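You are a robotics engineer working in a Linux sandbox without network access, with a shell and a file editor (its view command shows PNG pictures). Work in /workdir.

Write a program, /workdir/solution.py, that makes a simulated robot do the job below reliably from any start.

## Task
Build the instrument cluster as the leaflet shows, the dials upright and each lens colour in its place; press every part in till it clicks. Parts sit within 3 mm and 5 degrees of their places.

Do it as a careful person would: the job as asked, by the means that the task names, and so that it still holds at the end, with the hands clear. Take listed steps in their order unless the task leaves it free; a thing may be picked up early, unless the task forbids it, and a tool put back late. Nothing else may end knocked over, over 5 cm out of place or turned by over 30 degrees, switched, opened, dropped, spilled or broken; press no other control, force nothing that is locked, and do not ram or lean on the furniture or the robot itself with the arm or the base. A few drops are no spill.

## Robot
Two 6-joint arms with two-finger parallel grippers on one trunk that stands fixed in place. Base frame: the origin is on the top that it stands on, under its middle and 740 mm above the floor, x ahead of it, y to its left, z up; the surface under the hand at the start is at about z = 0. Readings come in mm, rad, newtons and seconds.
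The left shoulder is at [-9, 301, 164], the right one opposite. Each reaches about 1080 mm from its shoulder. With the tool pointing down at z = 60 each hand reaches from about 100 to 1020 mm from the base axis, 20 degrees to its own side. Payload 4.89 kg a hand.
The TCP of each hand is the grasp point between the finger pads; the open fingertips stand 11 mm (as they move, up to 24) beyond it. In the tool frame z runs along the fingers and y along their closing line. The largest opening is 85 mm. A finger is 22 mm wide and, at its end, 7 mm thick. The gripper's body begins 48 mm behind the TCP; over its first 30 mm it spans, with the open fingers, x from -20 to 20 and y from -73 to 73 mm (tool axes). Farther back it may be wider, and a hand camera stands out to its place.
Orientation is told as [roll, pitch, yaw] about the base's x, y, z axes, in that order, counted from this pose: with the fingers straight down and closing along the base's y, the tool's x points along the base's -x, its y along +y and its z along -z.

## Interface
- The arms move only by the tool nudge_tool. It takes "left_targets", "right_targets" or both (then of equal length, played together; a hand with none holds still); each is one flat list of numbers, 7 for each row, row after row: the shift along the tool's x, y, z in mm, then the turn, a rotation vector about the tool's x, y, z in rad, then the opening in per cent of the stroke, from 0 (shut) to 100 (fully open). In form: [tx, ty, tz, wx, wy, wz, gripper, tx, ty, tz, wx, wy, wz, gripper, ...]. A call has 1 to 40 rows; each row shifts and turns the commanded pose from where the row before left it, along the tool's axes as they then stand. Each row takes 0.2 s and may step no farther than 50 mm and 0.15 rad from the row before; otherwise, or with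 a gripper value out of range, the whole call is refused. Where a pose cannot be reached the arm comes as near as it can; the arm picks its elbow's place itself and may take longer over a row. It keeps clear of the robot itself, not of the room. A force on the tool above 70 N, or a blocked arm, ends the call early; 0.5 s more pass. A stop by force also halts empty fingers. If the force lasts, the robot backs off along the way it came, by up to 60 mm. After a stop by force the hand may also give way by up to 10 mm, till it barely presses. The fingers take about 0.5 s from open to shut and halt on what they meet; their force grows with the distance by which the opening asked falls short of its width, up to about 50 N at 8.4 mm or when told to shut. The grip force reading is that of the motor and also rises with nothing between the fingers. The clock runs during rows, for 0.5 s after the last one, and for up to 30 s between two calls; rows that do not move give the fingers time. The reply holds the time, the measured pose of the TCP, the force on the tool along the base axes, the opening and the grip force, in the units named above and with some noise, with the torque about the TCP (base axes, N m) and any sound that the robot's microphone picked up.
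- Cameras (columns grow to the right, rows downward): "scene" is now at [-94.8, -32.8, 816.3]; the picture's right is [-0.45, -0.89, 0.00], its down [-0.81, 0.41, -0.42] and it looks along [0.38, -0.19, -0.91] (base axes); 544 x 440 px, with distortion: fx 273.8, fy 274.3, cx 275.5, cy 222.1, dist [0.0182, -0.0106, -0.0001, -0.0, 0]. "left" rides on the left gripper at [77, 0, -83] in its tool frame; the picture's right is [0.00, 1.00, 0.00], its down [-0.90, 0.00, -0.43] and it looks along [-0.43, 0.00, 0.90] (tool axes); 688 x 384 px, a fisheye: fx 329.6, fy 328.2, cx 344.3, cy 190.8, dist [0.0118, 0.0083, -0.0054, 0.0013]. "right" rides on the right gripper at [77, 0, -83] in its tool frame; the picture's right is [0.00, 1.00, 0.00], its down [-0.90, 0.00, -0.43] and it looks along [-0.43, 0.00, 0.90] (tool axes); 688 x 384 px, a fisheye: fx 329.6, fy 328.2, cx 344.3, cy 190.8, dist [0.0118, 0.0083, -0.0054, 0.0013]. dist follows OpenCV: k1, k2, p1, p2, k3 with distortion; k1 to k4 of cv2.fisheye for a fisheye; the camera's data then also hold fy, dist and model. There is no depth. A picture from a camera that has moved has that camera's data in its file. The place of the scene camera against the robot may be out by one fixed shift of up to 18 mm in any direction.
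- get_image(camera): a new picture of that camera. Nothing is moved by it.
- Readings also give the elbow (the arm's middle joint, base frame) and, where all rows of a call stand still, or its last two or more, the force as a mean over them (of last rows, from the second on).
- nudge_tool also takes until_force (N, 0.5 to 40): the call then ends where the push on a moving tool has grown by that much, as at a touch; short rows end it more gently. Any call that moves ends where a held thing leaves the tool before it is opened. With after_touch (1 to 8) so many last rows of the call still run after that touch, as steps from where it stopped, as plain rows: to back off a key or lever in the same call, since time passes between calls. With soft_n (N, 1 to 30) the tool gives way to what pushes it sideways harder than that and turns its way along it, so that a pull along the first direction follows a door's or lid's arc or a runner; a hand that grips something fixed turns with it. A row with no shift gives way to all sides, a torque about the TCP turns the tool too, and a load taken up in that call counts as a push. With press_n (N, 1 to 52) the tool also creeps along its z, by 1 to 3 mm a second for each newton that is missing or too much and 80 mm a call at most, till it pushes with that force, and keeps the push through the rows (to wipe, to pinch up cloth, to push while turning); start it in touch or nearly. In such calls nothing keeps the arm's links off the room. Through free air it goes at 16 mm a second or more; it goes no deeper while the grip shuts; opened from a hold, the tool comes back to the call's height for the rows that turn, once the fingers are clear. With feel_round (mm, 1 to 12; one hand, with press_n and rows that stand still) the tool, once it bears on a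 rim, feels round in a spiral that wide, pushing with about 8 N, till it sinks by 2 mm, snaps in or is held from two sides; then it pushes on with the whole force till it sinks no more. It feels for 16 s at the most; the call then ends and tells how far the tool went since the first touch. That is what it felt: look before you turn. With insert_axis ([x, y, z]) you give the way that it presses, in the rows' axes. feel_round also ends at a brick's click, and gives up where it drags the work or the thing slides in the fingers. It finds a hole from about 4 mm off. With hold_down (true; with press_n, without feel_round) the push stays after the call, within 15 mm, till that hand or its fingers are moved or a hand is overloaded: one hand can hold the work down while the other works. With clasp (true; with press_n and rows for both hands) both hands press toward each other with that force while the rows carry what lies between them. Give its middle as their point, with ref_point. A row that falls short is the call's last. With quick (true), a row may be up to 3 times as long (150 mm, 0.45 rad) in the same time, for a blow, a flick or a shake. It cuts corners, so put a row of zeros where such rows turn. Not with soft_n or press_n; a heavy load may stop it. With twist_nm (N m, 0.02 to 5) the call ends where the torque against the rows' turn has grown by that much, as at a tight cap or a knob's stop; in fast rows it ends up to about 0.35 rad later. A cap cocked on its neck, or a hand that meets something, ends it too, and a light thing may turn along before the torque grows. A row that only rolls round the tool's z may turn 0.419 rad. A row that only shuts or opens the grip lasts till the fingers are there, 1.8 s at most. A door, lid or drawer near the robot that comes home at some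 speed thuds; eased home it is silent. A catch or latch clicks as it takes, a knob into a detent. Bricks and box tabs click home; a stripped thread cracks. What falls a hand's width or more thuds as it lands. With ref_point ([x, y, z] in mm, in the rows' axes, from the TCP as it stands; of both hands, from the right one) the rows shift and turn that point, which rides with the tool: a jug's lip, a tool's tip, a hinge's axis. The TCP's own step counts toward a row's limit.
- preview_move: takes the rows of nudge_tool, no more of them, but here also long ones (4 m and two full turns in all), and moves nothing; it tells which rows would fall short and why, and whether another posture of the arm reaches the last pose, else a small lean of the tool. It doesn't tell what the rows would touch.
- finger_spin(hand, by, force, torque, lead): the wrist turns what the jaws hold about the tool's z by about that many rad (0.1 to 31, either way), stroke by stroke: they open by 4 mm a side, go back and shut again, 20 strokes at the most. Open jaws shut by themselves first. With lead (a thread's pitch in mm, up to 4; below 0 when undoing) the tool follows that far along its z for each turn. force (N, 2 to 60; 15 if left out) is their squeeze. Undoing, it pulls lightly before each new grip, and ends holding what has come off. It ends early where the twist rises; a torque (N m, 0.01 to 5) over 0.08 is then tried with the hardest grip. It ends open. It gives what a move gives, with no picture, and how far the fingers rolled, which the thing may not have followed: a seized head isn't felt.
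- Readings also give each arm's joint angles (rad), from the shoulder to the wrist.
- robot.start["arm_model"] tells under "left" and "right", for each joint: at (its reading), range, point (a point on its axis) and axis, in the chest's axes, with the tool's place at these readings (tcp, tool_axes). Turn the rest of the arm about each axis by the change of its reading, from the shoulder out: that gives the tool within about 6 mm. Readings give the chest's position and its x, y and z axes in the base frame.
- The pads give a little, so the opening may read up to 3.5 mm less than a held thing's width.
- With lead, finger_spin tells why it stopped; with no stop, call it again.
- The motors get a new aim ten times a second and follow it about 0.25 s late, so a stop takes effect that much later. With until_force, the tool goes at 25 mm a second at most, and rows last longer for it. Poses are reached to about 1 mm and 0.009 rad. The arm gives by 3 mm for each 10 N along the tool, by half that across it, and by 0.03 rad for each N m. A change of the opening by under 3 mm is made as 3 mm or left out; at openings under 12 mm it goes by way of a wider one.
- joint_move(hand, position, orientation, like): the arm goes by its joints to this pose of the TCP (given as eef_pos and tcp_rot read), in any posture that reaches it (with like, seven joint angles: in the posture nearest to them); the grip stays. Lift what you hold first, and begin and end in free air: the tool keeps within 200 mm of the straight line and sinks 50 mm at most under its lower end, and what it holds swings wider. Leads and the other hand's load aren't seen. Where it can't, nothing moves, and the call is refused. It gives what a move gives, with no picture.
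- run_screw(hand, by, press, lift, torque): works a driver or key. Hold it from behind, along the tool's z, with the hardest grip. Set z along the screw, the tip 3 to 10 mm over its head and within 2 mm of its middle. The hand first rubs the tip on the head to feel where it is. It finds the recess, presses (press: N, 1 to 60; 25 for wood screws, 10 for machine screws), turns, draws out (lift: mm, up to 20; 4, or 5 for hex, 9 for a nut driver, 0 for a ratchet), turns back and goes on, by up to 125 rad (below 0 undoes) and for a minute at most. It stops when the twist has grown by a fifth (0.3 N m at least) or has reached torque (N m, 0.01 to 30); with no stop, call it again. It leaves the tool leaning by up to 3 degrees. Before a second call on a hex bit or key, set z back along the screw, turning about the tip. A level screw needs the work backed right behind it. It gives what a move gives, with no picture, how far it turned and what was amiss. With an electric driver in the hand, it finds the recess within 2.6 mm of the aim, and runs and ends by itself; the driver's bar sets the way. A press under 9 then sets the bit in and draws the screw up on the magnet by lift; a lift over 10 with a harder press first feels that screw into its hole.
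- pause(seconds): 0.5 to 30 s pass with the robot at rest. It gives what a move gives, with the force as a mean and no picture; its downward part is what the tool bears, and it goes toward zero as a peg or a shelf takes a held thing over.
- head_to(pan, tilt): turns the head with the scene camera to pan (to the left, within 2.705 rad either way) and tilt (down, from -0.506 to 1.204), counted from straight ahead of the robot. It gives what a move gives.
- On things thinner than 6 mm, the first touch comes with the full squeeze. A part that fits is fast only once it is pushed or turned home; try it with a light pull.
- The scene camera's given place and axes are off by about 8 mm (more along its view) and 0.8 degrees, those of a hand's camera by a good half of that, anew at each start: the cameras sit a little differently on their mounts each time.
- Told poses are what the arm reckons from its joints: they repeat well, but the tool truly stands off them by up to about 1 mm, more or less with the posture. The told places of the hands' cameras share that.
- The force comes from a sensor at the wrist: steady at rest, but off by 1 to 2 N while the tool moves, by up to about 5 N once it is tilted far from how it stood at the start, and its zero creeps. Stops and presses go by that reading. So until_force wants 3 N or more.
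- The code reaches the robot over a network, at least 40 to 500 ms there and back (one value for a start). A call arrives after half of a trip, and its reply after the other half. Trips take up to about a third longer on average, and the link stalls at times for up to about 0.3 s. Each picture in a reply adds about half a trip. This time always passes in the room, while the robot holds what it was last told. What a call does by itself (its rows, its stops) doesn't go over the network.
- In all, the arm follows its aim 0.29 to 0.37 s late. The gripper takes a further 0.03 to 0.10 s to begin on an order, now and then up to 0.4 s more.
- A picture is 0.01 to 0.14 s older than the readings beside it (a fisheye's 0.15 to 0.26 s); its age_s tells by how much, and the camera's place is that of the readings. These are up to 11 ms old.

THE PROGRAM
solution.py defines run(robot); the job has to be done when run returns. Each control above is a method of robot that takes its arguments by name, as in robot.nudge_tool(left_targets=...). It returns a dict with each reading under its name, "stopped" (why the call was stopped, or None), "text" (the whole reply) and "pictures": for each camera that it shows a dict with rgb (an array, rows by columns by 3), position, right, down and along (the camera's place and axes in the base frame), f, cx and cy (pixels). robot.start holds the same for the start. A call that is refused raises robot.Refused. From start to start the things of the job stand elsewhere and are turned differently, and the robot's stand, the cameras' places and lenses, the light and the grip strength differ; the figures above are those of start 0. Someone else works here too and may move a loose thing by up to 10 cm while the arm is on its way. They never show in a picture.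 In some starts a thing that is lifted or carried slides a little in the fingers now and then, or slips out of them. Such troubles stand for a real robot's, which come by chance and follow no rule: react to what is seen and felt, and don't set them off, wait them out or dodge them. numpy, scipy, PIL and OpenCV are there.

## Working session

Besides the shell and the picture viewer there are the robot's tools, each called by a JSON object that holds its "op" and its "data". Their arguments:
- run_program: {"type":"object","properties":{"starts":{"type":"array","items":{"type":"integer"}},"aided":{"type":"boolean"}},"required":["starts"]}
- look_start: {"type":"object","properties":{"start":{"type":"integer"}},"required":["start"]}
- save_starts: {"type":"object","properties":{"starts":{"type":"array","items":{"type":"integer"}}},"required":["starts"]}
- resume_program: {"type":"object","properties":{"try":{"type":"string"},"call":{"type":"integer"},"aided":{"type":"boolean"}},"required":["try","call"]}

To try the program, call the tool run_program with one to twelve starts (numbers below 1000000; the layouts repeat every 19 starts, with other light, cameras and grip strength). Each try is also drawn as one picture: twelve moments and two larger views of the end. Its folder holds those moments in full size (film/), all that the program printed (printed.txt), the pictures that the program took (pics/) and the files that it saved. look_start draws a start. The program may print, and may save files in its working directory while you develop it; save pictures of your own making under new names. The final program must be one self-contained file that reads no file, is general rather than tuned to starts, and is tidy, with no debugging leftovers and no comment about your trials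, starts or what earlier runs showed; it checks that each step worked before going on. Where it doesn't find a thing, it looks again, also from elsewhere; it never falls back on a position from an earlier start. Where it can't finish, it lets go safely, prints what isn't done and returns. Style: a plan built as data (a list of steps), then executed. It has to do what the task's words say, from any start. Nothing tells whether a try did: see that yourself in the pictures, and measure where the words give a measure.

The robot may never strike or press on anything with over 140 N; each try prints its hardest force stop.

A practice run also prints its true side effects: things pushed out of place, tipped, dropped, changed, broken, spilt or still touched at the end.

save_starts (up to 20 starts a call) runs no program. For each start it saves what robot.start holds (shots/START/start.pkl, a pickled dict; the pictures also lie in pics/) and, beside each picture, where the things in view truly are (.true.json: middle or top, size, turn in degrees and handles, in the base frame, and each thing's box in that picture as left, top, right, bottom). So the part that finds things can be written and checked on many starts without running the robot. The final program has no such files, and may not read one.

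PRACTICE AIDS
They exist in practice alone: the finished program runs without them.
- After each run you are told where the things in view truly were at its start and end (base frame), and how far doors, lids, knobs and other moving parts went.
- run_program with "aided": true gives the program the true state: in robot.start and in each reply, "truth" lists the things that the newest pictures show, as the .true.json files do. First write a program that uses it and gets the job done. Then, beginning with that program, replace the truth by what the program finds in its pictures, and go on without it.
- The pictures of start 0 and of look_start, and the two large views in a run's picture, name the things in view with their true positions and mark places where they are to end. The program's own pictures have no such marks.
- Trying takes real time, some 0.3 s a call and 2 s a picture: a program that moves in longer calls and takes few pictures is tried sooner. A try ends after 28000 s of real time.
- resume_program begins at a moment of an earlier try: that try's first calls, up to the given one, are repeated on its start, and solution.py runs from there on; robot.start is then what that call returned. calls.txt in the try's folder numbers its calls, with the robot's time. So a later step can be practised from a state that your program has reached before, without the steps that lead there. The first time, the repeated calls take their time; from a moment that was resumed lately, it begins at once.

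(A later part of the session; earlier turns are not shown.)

```bash
cd /workdir; cat src/f_bench.py src/g_plan.py
```

```text
# ---------------------------------------------------------------------------------------------
# What is on the bench, and how much room it leaves
# ---------------------------------------------------------------------------------------------

MAP = Grid((-120, -860), (780, 300), 5.0)
LEAFLET_SLOPE = 1.6
SURE = 0.6


def margined(radii):
    return radii + 0.6 * np.clip(radii - 5, 0, 12)


class Bench:
    """Fixed things (housing, rack, parts put in), loose parts, and the rest as nameless clutter.

    Hints are doubtful sightings: worth a closer look if no sure one is left, but no obstacles."""

    def __init__(self):
        self.floor, self.fixed, self.loose, self.hints = 0.0, [], [], []
        self.heights = self.clutter = None

    def notice(self, views, middle=None, half=300.0, kinds=LOOSE_KINDS):
        """Bring the loose parts up to date round a place, or else under each picture's camera; give those seen."""
        views = [view.without(self.fixed[:1]) for view in views]
        seen = [(part.score - apart(part.place, view.place) / 1500, part)
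                for view, kind in itertools.product(views, kinds)
                for part in recognise(view, kind, view.place + [40, 0, 0] if middle is None else middle, half, self.floor)]
        old = [(part.score - 0.1, part) for part in self.loose + self.hints
               if not any(new.kind is part.kind and new.score > SURE and new.overlaps(part) for _, new in seen)]
        kept = []
        for _, part in sorted(seen + old, key=lambda pair: -pair[0] - (pair[1].score > SURE)):
            if not any(part.overlaps(other) for other in self.fixed + kept) and not any(is_gone(view, part) for view in views):
                kept.append(part)
        self.loose, self.hints = [part for part in kept if part.score > SURE], [part for part in kept if part.score <= SURE]
        if self.clutter is not None:
            self.heap_up(self.heights * ~self.shadow([0, 0, 1e6]))
        return [part for _, part in seen if part in self.loose]

    def best(self, kind):
        return max((part for part in self.loose + self.hints if part.kind is kind), key=lambda part: part.score, default=None)

    def forget(self, part):
        self.loose, self.hints = ([other for other in parts if other is not part] for parts in (self.loose, self.hints))

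    def shadow(self, eye):
        """Mask of the map's cells that known things hide from an eye."""
        mask = np.zeros(MAP.points().shape[:2], np.uint8)
        for part in self.fixed + self.loose:
            rays = carry(part.frame, part.kind.shape[:, :3]) - eye
            cells = MAP.index(eye + rays * (self.floor - eye[2]) / rays[:, 2:])
            cv2.fillConvexPoly(mask, cv2.convexHull(np.int32(cells[:, ::-1])), 1)
        return ndimage.binary_dilation(mask, iterations=2)

    def map_clutter(self, views):
        """Whatever is neither bench nor known is taken for a heap; wide paper at the back for a leaflet."""
        bare = strange = paper = np.zeros(MAP.points().shape[:2], bool)
        for view in views:
            channels, clear = view.flatten(MAP, self.floor)
            unknown = clear & ~self.shadow(view.place)
            bare = bare | clear & (shade("bench", channels) > 0.5)
            strange, paper = strange | unknown, paper | unknown & (shade("grey", channels) > 0.5)
        strange = ndimage.binary_opening(strange & ~bare, np.ones((2, 2)))
        heaps = np.minimum(strange * 10 + 1.6 * ndimage.distance_transform_edt(strange, MAP.cell), 60)
        behind = MAP.points()[..., 0] > self.fixed[0].place[0] + 100
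        leaflets = np.maximum.accumulate(ndimage.binary_opening(paper & strange & behind, np.ones((2, 12))), 0)
        self.heap_up(np.clip(LEAFLET_SLOPE * MAP.cell * np.cumsum(leaflets, 0), heaps, 290))

    def heap_up(self, heights):
        if not np.array_equal(heights, self.heights):
            solid = heights[..., None] > np.arange(0, 400, MAP.cell)
            self.heights, self.clutter = heights, ndimage.distance_transform_edt(~solid, MAP.cell) - MAP.cell / 2

    def distance(self, points, but=None):
        """How far each point is from the nearest thing but one, exact up to some 60 mm."""
        cells = (points - [*MAP.low, self.floor]) / MAP.cell
        result = ndimage.map_coordinates(self.clutter, cells.T, order=1, mode="nearest")
        for part in self.fixed + self.loose:
            near = np.linalg.norm(points - part.place, axis=1) < part.kind.radius + 70
            if near.any() and part is not but:
                result[near] = np.minimum(result[near], part.distance(points[near]))
        return result

    def room(self, shape, but=None):
        """The least room round a set of balls. Fingertips may come near the bench; large balls keep a margin."""
        return (np.minimum(self.distance(shape[:, :3], but), shape[:, 2] - self.floor + 4.5) - margined(shape[:, 3])).min()


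# ---------------------------------------------------------------------------------------------
# The plan, as the leaflet shows it, and the choice of grips and ways
# ---------------------------------------------------------------------------------------------

@dataclass(eq=False)
class Step:
    """One part to put in: the leaflet's picture, the place in the housing's frame, the underside's height, the push."""
    picture: int
    kind: Kind
    where: str
    place: tuple
    height: float
    push: float
    keyed: bool = False
    hover: float = 15.0
    hides: bool = False


LENS_ROW = [ORANGE_LENS, GREEN_LENS, BLUE_LENS, RED_LENS, ORANGE_LENS]
PLAN = [
    *(Step(1, BULB, f"socket {n + 1}", SOCKETS[n], 20.0, 42) for n in (4, 3, 2, 1, 0)),
    Step(2, SPEEDOMETER, "the left well", LEFT_WELL, 15.5, 48, keyed=True),
    Step(2, FUEL_GAUGE, "the right well", RIGHT_WELL, 15.5, 48, keyed=True),
    Step(3, COVER, "the housing", (0, 0), 21.5, 48, keyed=True, hover=30, hides=True),
    Step(4, LARGE_BEZEL, "the left window", LEFT_WELL, 43.5, 45),
    Step(4, SMALL_BEZEL, "the right window", RIGHT_WELL, 43.5, 45),
    *(Step(5, LENS_ROW[n], f"hole {n + 1}", SOCKETS[n], 42.5, 35) for n in (1, 3, 0, 2, 4)),
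]
AMPLE_ROOM, AMPLE_FREEDOM, SURE_FREEDOM = 5.0, 40.0, 32.0
GIVE = 16.0
TAKING, LETTING_GO = (5, 8, 14), (4, 7, 11)


@dataclass(eq=False)
class Stance:
    """A grip on a part: the tool's pose, its way up, the fingers' opening, their room and the arm's own freedom."""
    part: Part
    grip: Grip
    tool: np.ndarray
    way_up: np.ndarray
    opening: float
    room: float
    freedom: float
    score: float

    def above(self, height):
        return shifted(self.tool, height * self.way_up)

    @property
    def lookout(self):
        """From where the camera sees the part."""
        return shifted(self.above(45), -25 * self.tool[:3, 2])


def load_shape(kind, grip):
    return placed(inverse(grip.hold), kind.shape)


def righted(kind, tilt, grip):
    """The least tilt to which a held stray can be turned and still be set down, and the grip as it is then."""
    inside = inverse(turned_over(kind, tilt)) @ grip.hold
    for left in np.linspace(0, tilt, 61):
        hold = turned_over(kind, left) @ inside
        hand = placed(hold, gripper_shape(grip.width + LETTING_GO[-1]))
        if -hold[2, 2] > 0.45 and (hand[:, 2] - margined(hand[:, 3])).min() > -1:
            break
    return left, Grip(hold, grip.width, 0.0, False)


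class Planner:
    def __init__(self, linkage, bench):
        self.linkage, self.bench, self.tried, self.rested = linkage, bench, [], []

    def stance(self, part, grip, gapes=TAKING, give=0.0):
        """Rate a grip on a part, with the best of the openings; None if the arm cannot stand so.

        To push, the arm must be free to aim lower than it stands, by as much as it gives."""
        gapes, but = (gapes, None) if grip.drag is None else ((0,), part)
        tool, shape = part.frame @ grip.hold, gripper_shape(grip.width + gapes[-1])
        freedom = min(self.linkage.room(shifted(tool, -give * UP), shape), AMPLE_FREEDOM)
        if freedom <= 0 or self.bench.room(self.linkage.links(tool)[1]) < 3:
            return None
        for way_up in (UP, tool[:3, 2] / tool[2, 2]):
            higher = self.linkage.room(shifted(tool, 45 * way_up), shape)
            if higher > min(freedom - 1, 10):
                break
        freedom = min(freedom, higher)
        if freedom <= 0:
            return None
        room, gape = max((min(self.bench.room(placed(tool, gripper_shape(grip.width + gape)), but),
                              gape / 2 or AMPLE_ROOM, AMPLE_ROOM), gape) for gape in gapes)
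        failures = sum(other.grip.width == grip.width and np.linalg.norm(other.tool[:3, 3] - tool[:3, 3]) < 10
                       and np.linalg.norm(turn_between(other.tool, tool)) < 0.3 for other in self.tried)
        score = (room + freedom / 10 - 3 * abs(grip.lean) - 2 * grip.edge - 4 * failures
                 - 0.1 * abs(self.linkage.posture(tool)[5]))
        return Stance(part, grip, tool, way_up, grip.width + gape, room, freedom, score)

    def ranked(self, pairs, gapes=TAKING, give=0.0):
        stances = (self.stance(part, grip, gapes, give) for part, grip in pairs)
        return sorted((stance for stance in stances if stance and stance.room > -0.5), key=lambda stance: -stance.score)

    def picks(self, part, fits):
        return self.ranked((part, grip) for grip in part.kind.grips if grip.fits == fits)

    def presses(self, part, leans=LEANS[:5], give=GIVE):
        """Stances with the fingertips on top of a part."""
        point, height, opening = part.kind.top
        top = inverse(part.frame) @ pose(carry(part.frame, point) + height * UP)
        return self.ranked([(part, replace(grip, hold=top @ grip.hold, drag=np.zeros(3)))
                            for grip in grips((0, 0), opening, 0, ANY_YAW, leans, rise=0.01)], give=give)

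    def drags(self, part):
        """Stances to draw a hemmed-in part to where the fingers have room; a bulb slides only endwise."""
        stances, outline = self.presses(part, LEANS, 0.0), part.kind.shape[:, :2]
        core = carry(part.frame, np.insert(outline - 2.5 * unit(outline), 2, 3.0, 1))
        least = np.clip(self.bench.distance(core, part).min() - 1, 0, 3)
        for length, yaw in itertools.product((12, 20, 40, 70), ENDWISE if part.kind is BULB else ANY_YAW[::2]):
            drag = length * heading(part.yaw + yaw)
            if self.bench.distance(np.linspace(core, core + drag, length // 2).reshape(-1, 3), part).min() <= least:
                continue
            frame, part.frame = part.frame, shifted(part.frame, drag)
            roomy = any(stance.room > 3 and stance.freedom > 20 for stance in self.picks(part, False))
            ends = [self.stance(part, stance.grip) for stance in stances[:12]] if roomy else []
            part.frame = frame
            for stance in [stance for stance, end in zip(stances, ends) if end and end.room > 2][:3]:
                yield replace(stance, grip=replace(stance.grip, drag=drag))

    def seat(self, step, yaw=0.0):
        """A step's part as it stands when it is home."""
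        place = pose([*step.place, step.height], about_z(yaw))
        return Part(step.kind, self.bench.fixed[0].frame @ place @ step.kind.upright)

    def seats(self, step, grip):
        """The stances in which a part, held so, is home; best first."""
        return self.ranked([(self.seat(step, yaw), grip) for yaw in ([0.0] if step.keyed else ANY_YAW)], LETTING_GO, GIVE)

    def takes(self, step, part):
        """Stances to take a part in: first those that serve to put it in, the cramped ones last."""
        def serves(stance):
            return not stance.grip.fits or any(seat.room > 0.3 and seat.freedom > SURE_FREEDOM
                                               for seat in self.seats(step, stance.grip))

        direct = self.picks(part, True)
        best = [stance for stance in direct if stance.room >= 2.4 and not self.tried]
        yield from filter(serves, best)
        others = sorted((stance for stance in direct + self.picks(part, False) if stance not in best),
                        key=lambda stance: -stance.score - stance.grip.fits)
        good = [stance for stance in others if stance.room >= 1.2 and stance.score > 0][:12]
        yield from filter(serves, good)
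        yield from itertools.islice(self.drags(part), 9)
        yield from filter(serves, (stance for stance in others if stance not in good))

    def rescues(self, stray, parts):
        """Stances to take a toppled part in; the farther it can then be righted, the better."""
        def worth(stance):
            left = abs(righted(stray.kind, stray.tilt, stance.grip)[0])
            return stance.score - 20 * left - 4 * stance.grip.edge - 20 * (stance.room < 1.2)

        return sorted(self.ranked((part, grip) for part in parts for grip in part.kind.grips), key=worth, reverse=True)

    def rests(self, kind, grip, near):
        """Stances to lay a held part down in, where it can be taken again with a grip that fits."""
        spots = Grid((140, -600), (460, 20), 20.0).points(self.bench.floor).reshape(-1, 3)
        free = self.bench.distance(spots + 3 * UP) - min(kind.radius, 55)
        reach = np.linalg.norm((spots - self.linkage.shoulder)[:, :2], axis=1)
        cost = 0.15 * np.maximum(340 - reach, 0) + 0.03 * np.linalg.norm(spots - near, axis=1) - np.minimum(free, 45)
        cost += 25 * (cdist(spots, np.reshape(self.rested, (-1, 3))) < 70).sum(1)
        for index in (index for index in np.argsort(cost) if free[index] > 6):
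            parts = [Part(kind, pose(spots[index], about_z(yaw)), 1.0) for yaw in ANY_YAW[::2]]
            parts = [part for part in parts if self.bench.distance(carry(part.frame, kind.shape[:, :3])).min() > 6]
            for stance in self.ranked([(part, grip) for part in parts], LETTING_GO):
                again = (self.stance(stance.part, other, (14,)) for other in kind.grips if other.fits)
                if stance.room > 3 and any(other and other.room > 4 and other.freedom > SURE_FREEDOM for other in again):
                    yield stance

    def ways(self, start, goal, shape, loaded):
        """Ways up, across and down to the goal that keep clear of everything; the lowest first.

        A load follows the lie of the land, so that it has not far to fall."""
        def underside(tool):
            ends = placed(tool, shape)
            return (ends[:, 2] - ends[:, 3]).min() - self.bench.floor

        def raised(tool, height):
            return shifted(tool, (height - underside(tool)) * UP)

        def stretched(tool):
            return self.linkage.tool(np.maximum(self.linkage.posture(tool), [-np.inf, 300] + [-np.inf] * 4))

        def clear(tool):
            return (self.bench.room(np.vstack([placed(tool, shape), self.linkage.links(tool)[1]])) > 8
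                    and self.linkage.room(tool, shape) > 0)

        ramps = -25 * np.maximum(np.abs(np.arange(-8, 9)) - 1, 0)
        for roundabout, least in itertools.product((False, True), (18 if loaded else 40, 60, 120)):
            corners = [start, stretched(start), stretched(goal), goal] if roundabout else [start, goal]
            track = [start] + [tool for ends in zip(corners, corners[1:]) for tool in self.linkage.swing(*ends)]
            lows = [max(least, 0 if loaded and 0 < k < len(track) - 1 else underside(tool)) for k, tool in enumerate(track)]
            heights = [next((low + more for more in (0, 8, 18, 28, 40, 55, 80, 130) if clear(raised(tool, low + more))), low)
                       for tool, low in zip(track, lows)]
            way = list(map(raised, track, ndimage.grey_dilation(np.array(heights, float), structure=ramps, mode="nearest")))
            if all(map(clear, way)):
                yield [way[0], *way, way[-1], goal]
```

```bash
cd /workdir; cat src/h_work.py
```

```text
# ---------------------------------------------------------------------------------------------
# Doing the work
# ---------------------------------------------------------------------------------------------

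CAMERA_PLACE, CAMERA_AXIS = np.array([77.0, 0.0, -83.0]), np.array([-0.43, 0.0, 0.903])
SURVEY = [(420, -480), (420, -250), (420, -20), (240, 0), (120, -10), (90, -200), (240, -250), (240, -480), (130, -570)]
SURVEY_SHIFTS = [(0, 0), (30, 50), (-20, -40)]
HOUSING_LOOKS = [(0, 0.1, 230), (0, 0.45, 180), (0.8, 0.6, 210), (1.57, 0, 190), (1.2, 0.3, 200),
                 (0, -0.15, 200), (-0.8, 0.6, 210), (-1.57, 0, 190), (-1.2, 0.3, 200)]
STRAY_LOOKS = [(0, 0.3, 170), (0, -0.3, 170), (1.3, -0.3, 170), (2.5, -0.3, 170), (-1.3, -0.3, 170), (-2.5, -0.3, 170),
               (0, 0.9, 190)]
PARKED_REACH, PARKED_HEIGHT = 280, 640
TRIES = 12
PLAIN_FIT = 1.3
HARDEST_PUSH = 52


def aimed(camera_place, axes):
    return pose(camera_place - axes @ CAMERA_PLACE, axes)


def overhead(place):
    """Poses with the camera straight over a place."""
    return [aimed(place + 190 * UP, attitude(yaw, lean)) for lean in (0.25, 0.5) for yaw in (0, 0.8, -0.8, 1.6)]


class Assembler:
    def __init__(self, robot):
        self.robot, self.hand, self.linkage = robot, Hand(robot, "right"), Linkage(robot.start, "right")
        self.camera, self.bench = Camera(), Bench()
        self.planner = Planner(self.linkage, self.bench)
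        self.kind = self.grip = self.width = None
        self.done, self.astray, self.memories, self.surveys_left, self.vain = {}, {}, [], [], []

    # Moving and looking

    def shape(self):
        if self.grip:
            return np.vstack([gripper_shape(self.grip.width), load_shape(self.kind, self.grip)])
        return gripper_shape(self.hand.opening)

    def lost(self):
        return self.grip and self.hand.width < 0.5 * self.width

    def move(self, *goals, **options):
        if not self.hand.move(*goals, **options):
            raise Trouble(self.hand.stopped)

    def go(self, goal, then=()):
        """Move to the goal, if there is a way and the poses after it can be reached too."""
        if self.bench.room(self.linkage.links(goal)[1]) < 3 or not self.grip and self.bench.room(placed(goal, self.shape())) < 3:
            return False
        for way in itertools.islice(self.planner.ways(self.hand.aim, goal, self.shape(), bool(self.grip)), 3):
            if self.hand.can_go([*way, *then]):
                self.move(*way, step=20 if self.grip else 45, rest=1)
                return True
        return False

    def touch(self, by):
        """Move slowly until something resists."""
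        self.hand.move(shifted(self.hand.aim, by), step=3, until_force=5)

    def push(self, force, by=0.0, rest=9, **options):
        """Bear straight down with this force, standing still or going along."""
        down = [float(share) for share in -self.hand.aim[2, :3]]
        self.hand.move(shifted(self.hand.aim, by), step=3, rest=rest, press_n=force, insert_axis=down, **options)

    def ease_off(self):
        self.hand.move(self.hand.pose, step=3)

    def rise(self, height):
        """Go straight up; coming off a thing may stop the first move."""
        goal = shifted(self.hand.aim, height * UP)
        if not self.hand.move(goal, step=10):
            self.hand.move(goal, step=10)

    def look(self):
        self.move(self.hand.aim)
        tool = self.hand.pose
        shape = np.vstack([*self.linkage.links(tool), self.linkage.others, placed(tool, gripper_shape(round(self.hand.width)))])
        return View(self.robot.get_image(camera="right")["pictures"]["right"], tool, self.camera, shape)

    def look_round(self, place, looks):
        """Pictures of a place from those sides (yaw, lean, distance) that can be reached."""
        self.hand.opening = STROKE
        tools = [aimed(place - distance * attitude(yaw, lean) @ CAMERA_AXIS, attitude(yaw, lean)) for yaw, lean, distance in looks]
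        return [self.look() for tool in tools if self.go(tool)]

    def survey(self, shift):
        """Pictures of the whole bench from above."""
        self.move(shifted(self.hand.aim, max(0, 130 - self.hand.aim[2, 3]) * UP), opening=STROKE)
        views = []
        for place in SURVEY:
            way = self.linkage.swing(self.hand.aim, aimed(np.r_[np.add(place, shift), 330], attitude(0, 0.25)))
            if self.hand.can_go(way):
                self.move(*way, rest=1)
                views.append(self.look())
        return views

    def park_left_arm(self):
        """Fold the idle arm up out of the way. It does not pan, so that its shoulder sweeps over nothing."""
        hand, linkage = Hand(self.robot, "left"), Linkage(self.robot.start, "left")
        posture = linkage.posture(hand.pose)
        posture[1:3] = PARKED_REACH, PARKED_HEIGHT
        raised = shifted(hand.pose, 100 * UP)
        if not hand.move(raised, *linkage.swing(raised, linkage.tool(posture)), rest=1):
            raise Trouble("the left arm does not get out of the way")
        self.linkage.others = np.vstack([HEAD_POST, linkage.links(hand.pose)[0]])

    def prepare(self):
        """Find the housing, calibrate the camera on it and map the bench."""
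        self.park_left_arm()
        views = self.survey(SURVEY_SHIFTS[0])
        housing = self.find(HOUSING, views, np.array([320.0, -280.0]), 200)
        self.bench.fixed = [housing]
        refine(housing, views, (8, 5))
        self.bench.map_clutter(views)
        close = self.look_round(housing.place + 15 * UP, HOUSING_LOOKS)
        if refine(housing, views + close, (14, 9, 5, 3, 2, 2), calibrate=True) < 0.4:
            raise Trouble("the housing does not look as it should")
        self.bench.floor = housing.place[2]
        self.bench.fixed.append(self.find(RACK, views, housing.place - [110, 0, 0], 80))
        refine(self.bench.fixed[1], views)
        self.bench.notice(views)
        self.bench.map_clutter(views + close)
        self.remember(views + close)

    def remember(self, views):
        """Keep pictures to compare later ones with, should a part fall."""
        self.memories += [(view.bared(self.bench.loose), list(self.bench.fixed)) for view in views]

    def find(self, kind, views, middle, half):
        nearest = sorted(views, key=lambda view: apart(view.place, middle))[:4]
        found = [part for view in nearest for part in candidates(view, kind, middle, half, self.bench.floor, 0.2)]
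        if not found:
            raise Trouble(f"the {kind.name} is not to be seen")
        return max(found, key=lambda part: part.score)

    # Taking a part

    def seek(self, kind):
        if not self.bench.best(kind) and self.surveys_left:
            self.bench.notice(self.survey(self.surveys_left.pop(0)))
        if not self.bench.best(kind):
            self.astray[kind] = None
            raise Trouble("it is not to be seen")
        return self.bench.best(kind)

    def sight(self, part):
        """Look for a part where it was: from here, and if that leaves a doubt, from straight above it."""
        def find_again():
            view = self.look()
            seen = [new for new in self.bench.notice([view], part.place, 110) if new.kind is part.kind]
            return next((new for new in seen if new.overlaps(part)), None), is_gone(view, part)

        found, gone = find_again()
        if not found and not gone and any(self.go(tool) for tool in overhead(part.place)):
            found, gone = find_again()
        if not found:
            self.bench.forget(part)
        return found

    def approach(self, step):
        """Come over a part and look at it until the grip chosen still suits what the picture shows."""
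        part = None
        for _ in range(5):
            part = part or self.seek(step.kind)
            self.hand.opening = 70.0
            stance = next((stance for stance in itertools.islice(self.planner.takes(step, part), 40)
                           if self.go(stance.lookout, then=[stance.above(40), stance.tool])), None)
            if not stance:
                self.bench.forget(part)
                raise Trouble("the hand cannot get at it")
            part = self.sight(part)
            now = part and self.planner.stance(part, stance.grip)
            if now and now.room > min(stance.room - 1, 2) and np.linalg.norm(turn_between(now.tool, stance.tool)) < 0.3:
                if apart(self.hand.aim[:3, 3], stance.lookout[:3, 3]) < 3 or self.go(now.lookout):
                    return now
        raise Trouble("it is never where it was seen")

    def come_down(self, stance):
        above = stance.above(stance.part.kind.height + 8)
        self.planner.tried.append(stance)
        self.move(stance.above(45), opening=stance.opening)
        self.move(above, rest=1)
        self.hand.settle(above, inverse(stance.grip.hold)[:3, 3], np.clip(stance.room / 5, 0.4, 1.0))
        self.touch((stance.tool[2, 3] - self.hand.pose[2, 3]) * stance.way_up)
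        if self.hand.pose[2, 3] > stance.tool[2, 3] + 2.5:
            raise Trouble("the fingers came down on something")

    def drag(self, stance):
        self.come_down(stance)
        self.push(8, rest=5)
        self.push(8, by=stance.grip.drag, rest=1)
        self.ease_off()
        self.rise(20)
        stance.part.frame = shifted(stance.part.frame, stance.grip.drag)

    def take(self, stance, tolerance=2.5):
        part, grip = stance.part, stance.grip
        self.come_down(stance)
        self.move(self.hand.aim, opening=0, rest=1)
        width = self.hand.width
        if abs(width - grip.width) > tolerance:
            if width > 3:
                self.doubt(part)
            self.move(self.hand.aim, opening=stance.opening, rest=1)
            self.move(stance.above(30), step=10)
            raise Trouble(f"the fingers closed to {width:.0f} mm instead of {grip.width:.0f}")
        inside = inverse(self.hand.pose) @ part.frame
        inside[1, 3] = inverse(grip.hold)[1, 3]
        self.kind, self.grip, self.width = part.kind, Grip(inverse(inside), grip.width, grip.lean, grip.fits), width
        self.bench.forget(part)
        self.planner.tried.clear()
        self.draw_clear()

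    def draw_clear(self):
        """Draw the load from under the overhang of the arm's base before it is lifted."""
        outward = (placed(self.hand.aim, self.shape())[:, :3] - self.linkage.shoulder) * [1, 1, 0]
        distances = np.linalg.norm(outward, axis=1)
        lacking = BASE_OVERHANG + 6 - distances.min()
        if lacking > 0:
            raised = shifted(self.hand.aim, 2 * UP)
            self.move(raised, shifted(raised, lacking * outward[distances.argmin()] / distances.min()), step=8)

    # Putting it down or in

    def lower(self, stances, hover):
        """Go over the first of the stances that can be reached, and down till something touches."""
        for stance in itertools.islice(stances, 12):
            above = shifted(stance.tool, hover * UP)
            if self.go(above, then=[shifted(stance.tool, -GIVE * UP)]):
                self.hand.settle(above, inverse(stance.grip.hold)[:3, 3])
                self.touch(-(hover + 4) * UP)
                if self.lost():
                    raise Trouble("it slipped out of the fingers")
                return stance
        raise Trouble("the hand cannot get there")

    def release(self, stance):
        self.move(self.hand.aim, opening=stance.opening, rest=1)
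        self.kind = self.grip = None
        self.rise(25)

    def lay_down(self):
        stance = self.lower(self.planner.rests(self.kind, self.grip, self.hand.aim[:3, 3]), 12)
        self.release(stance)
        self.bench.loose.append(stance.part)
        self.planner.rested.append(stance.part.place)
        return stance.part

    def put_in(self, step):
        """Feel the held part into its place and push; give the part as it stands, and whether it clicked."""
        clicks = self.hand.clicks
        stance = self.lower(self.planner.seats(step, self.grip), step.hover)
        self.push(step.push, feel_round=4)
        if self.hand.clicks == clicks:
            self.push(HARDEST_PUSH)
        self.ease_off()
        if self.hand.clicks == clicks and self.hand.pose[2, 3] > stance.tool[2, 3] + 3:
            raise Trouble("it does not enter")
        self.release(stance)
        return stance.part, self.hand.clicks > clicks

    def press_home(self, part):
        """Push a part that stands in its place with the fingertips; tell whether it is home then."""
        clicks = self.hand.clicks
        self.move(self.hand.aim, opening=part.kind.top[2], rest=1)
        stance = self.lower(self.planner.presses(part), 14)
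        self.push(HARDEST_PUSH)
        self.ease_off()
        self.rise(4)
        self.touch(-8 * UP)
        proud = self.hand.pose[2, 3] - stance.tool[2, 3]
        self.rise(25)
        return self.hand.clicks > clicks or abs(proud) < 1.2

    # Getting back a part that fell or did not go in

    def doubt(self, part):
        """It is no longer known how this part lies."""
        self.bench.forget(part)
        self.astray[KINDS[part.kind.name]] = carry(part.frame, part.kind.height / 2 * UP)

    def inspect(self, kind, place, sightings=()):
        """Look at a place from all sides, and tell how a part of this kind lies there if it does."""
        known = list(self.bench.loose)
        self.bench.loose.append(Part(kind, pose(place)))
        try:
            close = [Sighting(view, known) for view in self.look_round(place, STRAY_LOOKS)]
        finally:
            self.bench.loose = known
        return fit_stray(kind, place, [*sightings, *close], self.bench.floor)

    def search(self, kind):
        """Go over the bench again to see what is new, and inspect what looks most like the part."""
        self.hand.opening = STROKE
        again = [(self.look(), before, fixed) for before, fixed in self.memories if self.go(before.tool)]
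        others = [other for other in LOOSE_KINDS if other not in self.astray]
        self.bench.notice([view for view, _, _ in again[:len(SURVEY)]], kinds=others)
        known = self.bench.fixed + self.bench.loose
        sightings = [Sighting(view, [part for part in known if part not in fixed], before) for view, before, fixed in again]
        leads = []
        for place, newness in new_places(kind, sightings, self.bench)[:6]:
            guess = fit_stray(kind, place, sightings, self.bench.floor)
            bonus = 6 * min(newness, 0.3) - 2 * sum(apart(place, other) < 20 for other in self.vain)
            leads.append((guess.score + bonus, bonus, place))
        strays = []
        for _, bonus, place in sorted(leads, key=lambda lead: -lead[0])[:3]:
            stray = self.inspect(kind, place, sightings)
            strays.append((stray.score + bonus, stray))
            if stray.score > PLAIN_FIT:
                return stray
        return max((pair for pair in strays if pair[0] > 0.3), key=lambda pair: pair[0], default=(0, None))[1]

    def locate(self, kind):
        if self.astray[kind] is not None:
            stray = self.inspect(kind, self.astray[kind])
            if stray.score > PLAIN_FIT:
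                return stray
        stray = self.search(kind)
        if not stray:
            del self.astray[kind]
            raise Trouble("it is not to be found")
        return stray

    def retrieve(self, step):
        """Push a stray home if it fell into a seat of its kind; else see to it that it lies properly on the bench."""
        kind = step.kind
        stray = self.locate(kind)
        self.astray[kind] = stray.middle
        for other in (other for other in PLAN if other.kind is kind and other not in self.done):
            seat = self.planner.seat(other)
            if stray.sits_in(seat, other.keyed) and self.press_home(seat):
                return self.tick_off(other, seat)
        if not stray.tilt and stray.lowest < self.bench.floor + 3:
            if any(part.kind is kind for part in self.bench.notice(stray.views[:4], stray.middle, 10)):
                del self.astray[kind]
                return
        self.rescue(step, stray)

    def rescue(self, step, stray):
        """Bring a stray to a free place on the bench and turn it right way up, or as far as one grip allows."""
        parts = stray.parts()
        self.vain.append(stray.middle)
        self.bench.loose.append(parts[0])
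        try:
            self.hand.opening = 70.0
            stances = self.planner.rescues(stray, parts) if stray.tilt else self.planner.takes(step, parts[0])
            stance = next((stance for stance in itertools.islice(stances, 30)
                           if self.go(stance.above(45), then=[stance.tool])), None)
            if not stance:
                raise Trouble("the hand cannot get at it")
            if stance.grip.drag is not None:
                self.drag(stance)
                return self.doubt(stance.part)
            self.take(stance, tolerance=6)
        finally:
            self.bench.forget(parts[0])
        self.vain.clear()
        if stray.tilt:
            left, self.grip = righted(stray.kind, stray.tilt, self.grip)
            self.kind = toppled(stray.kind, left)
        self.doubt(self.lay_down())

    # The steps of the plan

    def tick_off(self, step, part):
        del self.astray[step.kind]
        self.bench.fixed.append(part)
        self.done[step] = part
        if step.hides:
            del self.memories[len(SURVEY):]
            self.remember(self.look_round(self.bench.fixed[0].place + 30 * UP, HOUSING_LOOKS[:4]))

    def fit(self, step):
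        stance = self.approach(step)
        if stance.grip.drag is not None:
            return self.drag(stance)
        self.take(stance)
        if not self.grip.fits:
            return self.lay_down()
        pops = self.hand.pops
        part, clicked = self.put_in(step)
        self.doubt(part)
        if (not clicked or self.hand.pops > pops) and not self.press_home(part):
            raise Trouble("it did not click")
        self.tick_off(step, part)
        if self.hand.pops > pops:
            for other, neighbour in list(self.done.items())[:-1]:
                if other.picture == step.picture and not self.press_home(neighbour):
                    self.bench.fixed.remove(self.done.pop(other))
                    self.doubt(neighbour)

    def carry_out(self, step):
        self.surveys_left, self.planner.rested = list(SURVEY_SHIFTS), []
        for _ in range(TRIES):
            try:
                if self.grip:
                    self.doubt(self.lay_down())
                elif step.kind in self.astray:
                    self.retrieve(step)
                elif self.surveys_left or self.bench.best(step.kind):
                    self.fit(step)
            except Trouble as trouble:
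                print(f"The {step.kind.name} for {step.where}: {trouble}.")
                if self.lost():
                    self.kind = self.grip = None
                    self.astray[step.kind] = None
                self.rise(30)
            if step in self.done:
                return
        raise Trouble(f"the {step.kind.name} would not go into {step.where}")

    def withdraw(self):
        """Let go of what is still held, as low as it will go, and take the hand clear."""
        if self.grip:
            self.touch(-self.hand.aim[2, 3] * UP)
            self.hand.move(self.hand.aim, opening=self.grip.width + 8, rest=1)
        self.rise(max(0, 180 - self.hand.aim[2, 3]))


def run(robot):
    assembler = Assembler(robot)
    try:
        assembler.prepare()
        while len(assembler.done) < len(PLAN):
            assembler.carry_out(next(step for step in PLAN if step not in assembler.done))
    except (Trouble, robot.Refused) as trouble:
        print(f"Stopped: {trouble}.")
    assembler.withdraw()
    for step in PLAN:
        if step not in assembler.done:
            print(f"Not done: the {step.kind.name} is not in {step.where}.")
```

```bash
cd /workdir; cat dev/ls.sh dev/lg.sh dev/t_log.py; ls runs | tail -12; ls runs/045_start87; dev/ls.sh 045 2>/dev/null | head -60
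```

```text
#!/bin/bash
# ls.sh RUN : only the troubles
for d in /workdir/runs/$1*; do echo "== $d"; grep -E "DROP|LOCATED|SAY|GAVE|RETRIEVED.*False|limit|PRESS_HOME" $d/log.txt | sed -e "s/'foot_top_z'/z/; s/'centre'://; s/'//g; s/\.0\([],]\)/\1/g; s/   */ /g; s/; the commanded.*//; s/SAY The [a-z ]* for [a-z0-9 ]*:/ /; s/ cpu [0-9]*$//" | cut -c1-190; done
#!/bin/bash
# lg.sh RUN : condensed log
for d in /workdir/runs/$1*; do echo "== $d"; sed -e 's/stopped in row [0-9]* (right hand): //; s/the force on the tool changed.*/TOUCH/; s/it sank and bears.*/SANK/; s/truth-belief/t-b/; s/   */ /g; s/; the commanded.*//' $d/log.txt | awk '/preview:/{n++; if(n>2) next} !/preview:/{if(n>2) print "   ("n" previews)"; n=0} {print}' | cut -c1-200; done


import pickle, time, re
DEV = dict(pics=True); RESUME = None
plain_run = run
def run(robot):
    log = open('log.txt', 'w'); rec = []; states = {}; state = dict(n=0, clock=0, truth=None)
    def L(*a): print('%4d %5.0f' % (state['n'], state['clock']), *a, file=log, flush=True)
    class R:
        start = robot.start; Refused = robot.Refused
        def __getattr__(s, name):
            def f(**k):
                r = getattr(robot, name)(**k); state['n'] += 1; state['clock'] = r.get('clock', state['clock'])
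                if name == 'get_image':
                    state['truth'] = r.get('truth'); h = A.hand
                    rec.append(dict(n=state['n'], tool=h.pose, pic=r['pictures'][k['camera']], truth=r.get('truth'), width=h.width, tag=state.pop('tag', 'look'),
                                    kind=A.kind and A.kind.name, hold=A.grip and A.grip.hold, mount=A.camera.mount))
                elif name == 'nudge_tool':
                    snd = re.findall(r'heard[^\n]*', r['text']); opt = {x: y for x, y in k.items() if 'targets' not in x and x != 'insert_axis'}
                    if r['stopped'] or snd or 'press_n' in opt:
                        L('   ', opt, np.round(r['right_eef_pos'], 1), 'F', np.round(r['right_wrist_force']), 'w', r['right_grip_width'], snd, (r['stopped'] or '')[:150])
                elif name == 'preview_move' and 'every row is in reach' not in r['text']:
                    L('    preview:', r['text'][:130].replace('\n', ' '))
                return r
            return f
    if RESUME:
        R.start = dict(RESUME['start'], **robot.start); state['n'] = RESUME['n']
    A = Assembler(R())
    import builtins; globals()['print'] = lambda *a, file=None, flush=True: builtins.print(*a, file=file, flush=True) or file or L('  SAY', *a)
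    def peek(tag, kind, frame):
        if not state['truth'] or not DEV['pics']: return
        state['tag'] = tag; A.robot.get_image(camera='right'); t = state['truth']; t = t['things'] if isinstance(t, dict) else t
        h = 6 if kind is BULB else kind.height / 2; c = carry(frame, [0, 0, h]); t = [x for x in t or [] if kind.name in x['name']]
        if t:
            x = min(t, key=lambda x: np.linalg.norm(np.array(x['centre']) - c))
            L('   ', tag, 'truth-belief', np.round(np.array(x['centre']) - c, 1), 'z', x['foot_top_z'], 'yaw', x['yaw'], 'bel', round(np.degrees(np.arctan2(frame[1, 0], frame[0, 0]))), 'w', A.hand.width)
    def wrap_(name, after=None, before=None):
        f = getattr(A, name)
        def g(*a, **k):
            if before: before(*a)
            r = f(*a, **k)
            if after: after(r, *a)
            return r
        setattr(A, name, g)
    D = lambda u: 'at %s az%d lean%.2f w%d fit%d edge%d room%.1f free%d' % (str(u.part.place.round().astype(int)) + ('' if u.grip.drag is None else ' DRAG%s' % u.grip.drag.round()), np.degrees(np.arctan2(u.tool[1, 1], u.tool[0, 1])) - 90, u.grip.lean, u.grip.width, u.grip.fits, u.grip.edge, u.room, u.freedom)
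    held = lambda: A.hand.pose @ inverse(A.grip.hold)
    def save(st):
        L('STEP', st.kind.name, st.where); b = A.bench; ser = lambda ps: [(p.kind.name, p.frame, p.score) for p in ps]
        states[state['n']] = dict(step=PLAN.index(st), cam=(A.camera.mount, A.camera.tints), floor=b.floor, fixed=ser(b.fixed), loose=ser(b.loose), hints=ser(b.hints), done=[(PLAN.index(k), b.fixed.index(p)) for k, p in A.done.items()], heights=b.heights.astype('f2'), aim=A.hand.aim, opening=A.hand.opening, shoulder=A.linkage.shoulder, others=A.linkage.others)
    wrap_('carry_out', before=save)
    wrap_('approach', lambda r, *a: L('  take', D(r), 'score %.2f' % r.part.score))
    wrap_('take', lambda r, *a: (L('  gripped', A.hand.width), DEV.get('all') and peek('gripped', A.kind, held())))
    wrap_('lower', lambda r, *a: L('  lowered', D(r), 'miss', (A.hand.pose[:3, 3] - r.tool[:3, 3]).round(1)))
    wrap_('press_home', lambda r, p: L('  PRESS_HOME', p.kind.name, r))
    wrap_('release', lambda r, u: DEV.get('all') and peek('released', u.part.kind, u.part.frame), lambda u: L('  release miss', (held()[:3, 3] - u.part.place).round(1), 'F', A.hand.force.round()))
    st0 = A.hand.settle
    def settle(goal, point, *a):
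        m = []; mv = A.hand.move
        def rec_(*x, **k):
            m.append((*(carry(goal, point) - carry(A.hand.pose, point))[:2].round(1), *(turn_between(A.hand.pose, goal) * 1000).round())); return mv(*x, **k)
        A.hand.move = rec_
        try: st0(goal, point, *a)
        finally: del A.hand.move
        DEV.setdefault('settle', []).append(m); pickle.dump(DEV['settle'], open('settle.pkl', 'wb'))
    A.hand.settle = settle
    def truth_of(kind):
        t = {}
        for r in rec[-25:]:
            for x in (r['truth']['things'] if isinstance(r['truth'], dict) else r['truth']) or []:
                if kind.name in x['name']: t[x['name'], tuple(np.round(np.array(x['centre']) / 6))] = x
        return list(t.values())
    def located(r, kind):
        DEV['locates'][-1]['end'] = state['n']; pickle.dump(DEV['locates'], open('loc.pkl', 'wb'))
        s = r; t = min(truth_of(kind) or [None], key=lambda x: x and np.linalg.norm(np.array(x['centre']) - s.middle))
        L('  LOCATED', kind.name, s.middle.round(1), 'axis', s.axis.round(2), 'tilt', round(np.degrees(s.tilt)), 'score %.1f' % s.score, 'TRUE', t and {k: v for k, v in t.items() if k in ('centre', 'yaw', 'tilt', 'foot_top_z')}, 'cpu', round(time.process_time()))
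    def locating(kind):
        L('  LOCATE', kind.name, 'cpu', round(time.process_time())); b = A.bench; ser = lambda ps: [(p.kind.name, p.frame, p.score) for p in ps]
        DEV.setdefault('locates', []).append(dict(n=state['n'], kind=kind.name, fixed=ser(b.fixed), loose=ser(b.loose), floor=b.floor, heights=b.heights.astype('f2'), cam=(A.camera.mount, A.camera.tints),
            memories=[(v.tool, [p.kind.name for p in f], [p.frame for p in f]) for v, f in A.memories]))
        pickle.dump(DEV['locates'], open('loc.pkl', 'wb'))
    wrap_('locate', located, locating)
    wrap_('search', before=lambda k: L('  SEARCH', k.name)); wrap_('retrieve', lambda r, k: L('  RETRIEVED', k.kind.name, k.kind in A.astray)); wrap_('come_down', before=lambda u: A.astray and L('  rescue', D(u)))
    DEV['L'], DEV['state'] = L, state
    wrap_('survey', before=lambda *a: L('  SURVEY'))
    try: main(A)
    finally:
        pickle.dump(rec, open('rec.pkl', 'wb')); pickle.dump(states, open('states.pkl', 'wb')); print('calls', state['n'], 'clock', state['clock'], 'cpu', round(time.process_time()))
def restore(A):
    S = RESUME; K = {k.name: k for k in LOOSE_KINDS + [HOUSING, RACK]}; b = A.bench; de = lambda ps: [Part(K[n], f, s) for n, f, s in ps]
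    A.camera.mount, A.camera.tints = S['cam']; b.floor = S['floor']; b.fixed, b.loose, b.hints = de(S['fixed']), de(S['loose']), de(S['hints'])
    b.heap_up(S['heights'].astype(float)); A.hand.aim, A.hand.opening, A.linkage.shoulder = S['aim'], S['opening'], S['shoulder']
    A.linkage.others = S.get('others', HEAD_POST)
    A.done = {PLAN[k]: b.fixed[i] for k, i in S.get('done', [])}
    R = pickle.load(open(S['dir'] + '/rec.pkl', 'rb')); states = pickle.load(open(S['dir'] + '/states.pkl', 'rb')); first = states[min(states)]
    def view(r): return View(r['pic'], r['tool'], A.camera, np.vstack([*A.linkage.links(r['tool']), A.linkage.others, placed(r['tool'], gripper_shape(round(r['width'])))]))
    A.memories = [(view(r).bared(de(first['loose'])), b.fixed[:2]) for r in R if r['n'] <= min(states)]
    if any(p.kind is COVER for p in b.fixed):
        del A.memories[len(SURVEY):]
        n, at = min((n, s) for n, s in states.items() if s['step'] == 8)
        if S.get('retaken'): A.memories += [(view(r).bared(de(at['loose'])), b.fixed[:10]) for r in [r for r in R if r['n'] <= n][-4:]]
def main(A):
    global Assembler
    if RESUME: restore(A); A.prepare = lambda: None
    del PLAN[DEV.get('last', 99):]
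    if 'setup' in DEV: DEV['setup'](A)
    Assembler = lambda robot: A
    plain_run(A.robot)
039_start84
040_start89
041_start89
042_start89
043_start89
044_start86
045_start87
045_start88
045_start91
045_start92
045_start93
045_start94
calls.txt
film
film.png
log.txt
pics
printed.txt
rec.pkl
settle.pkl
solution.py
states.pkl
== /workdir/runs/045_start87
 210 392   the fingers closed to 0 mm instead of 24.
 279 541 PRESS_HOME speedometer True
 381 726 PRESS_HOME large bezel True
 508 948 SAY calls 508 clock 947.9
== /workdir/runs/045_start88
 245 470   stopped in row 8 (right hand): the held thing left the tool
 343 643 LOCATED speedometer [139.9 16.3 13. ] axis [0.04 0. 1. ] tilt 0 score 2.1 TRUE { [139, 15, 13], yaw: 124, tilt: 0, z: [0, 26]}
 343 643 RETRIEVED speedometer False
 430 840   stopped in row 15 (right hand): the held thing left the tool
 528 996 LOCATED cover [252.1 -68. 36.7] axis [ 0.96 -0.27 0.08] tilt 0 score 1.1 TRUE { [253, -69, 35], yaw: -106, tilt: 9, z: [-1, 71]}
 559 1052 LOCATED cover [319.8 20.7 20.8] axis [0.87 0.5 0. ] tilt 0 score 6.0 TRUE { [321, 21, 20], yaw: -60, tilt: 0, z: [0, 40]}
 559 1052 RETRIEVED cover False
 590 1116 PRESS_HOME cover True
 740 1398 SAY calls 740 clock 1397.8
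== /workdir/runs/045_start91
 376 721   the fingers closed to 0 mm instead of 22.
 481 921 SAY calls 481 clock 920.7
== /workdir/runs/045_start92
 102 168   the fingers closed to 0 mm instead of 24.
 299 561 {press_n: 52} [ 355.5 -261. 72.1] F [-1. 1. 1.] w 0.0 [heard: snap] stopped in row 3 (right hand): the force on the tool passed its limit at 70 N (the readings are from after the st
 303 565 PRESS_HOME cover True
 354 641 PRESS_HOME large bezel True
 426 775   the fingers closed to 0 mm instead of 22.
 505 909 SAY calls 505 clock 908.7
== /workdir/runs/045_start93
 261 485   stopped in row 12 (right hand): the held thing left the tool
 354 621 LOCATED speedometer [423.2 -19.1 14. ] axis [-0.04 0. 1. ] tilt 0 score 2.8 TRUE { [424, -17, 13], yaw: 11, tilt: 0, z: [0, 26]}
 354 621 RETRIEVED speedometer False
 419 761 PRESS_HOME cover True
 474 844 PRESS_HOME large bezel True
 600 1080 SAY calls 600 clock 1079.6
== /workdir/runs/045_start94
 435 842 SAY calls 435 clock 842.3
```

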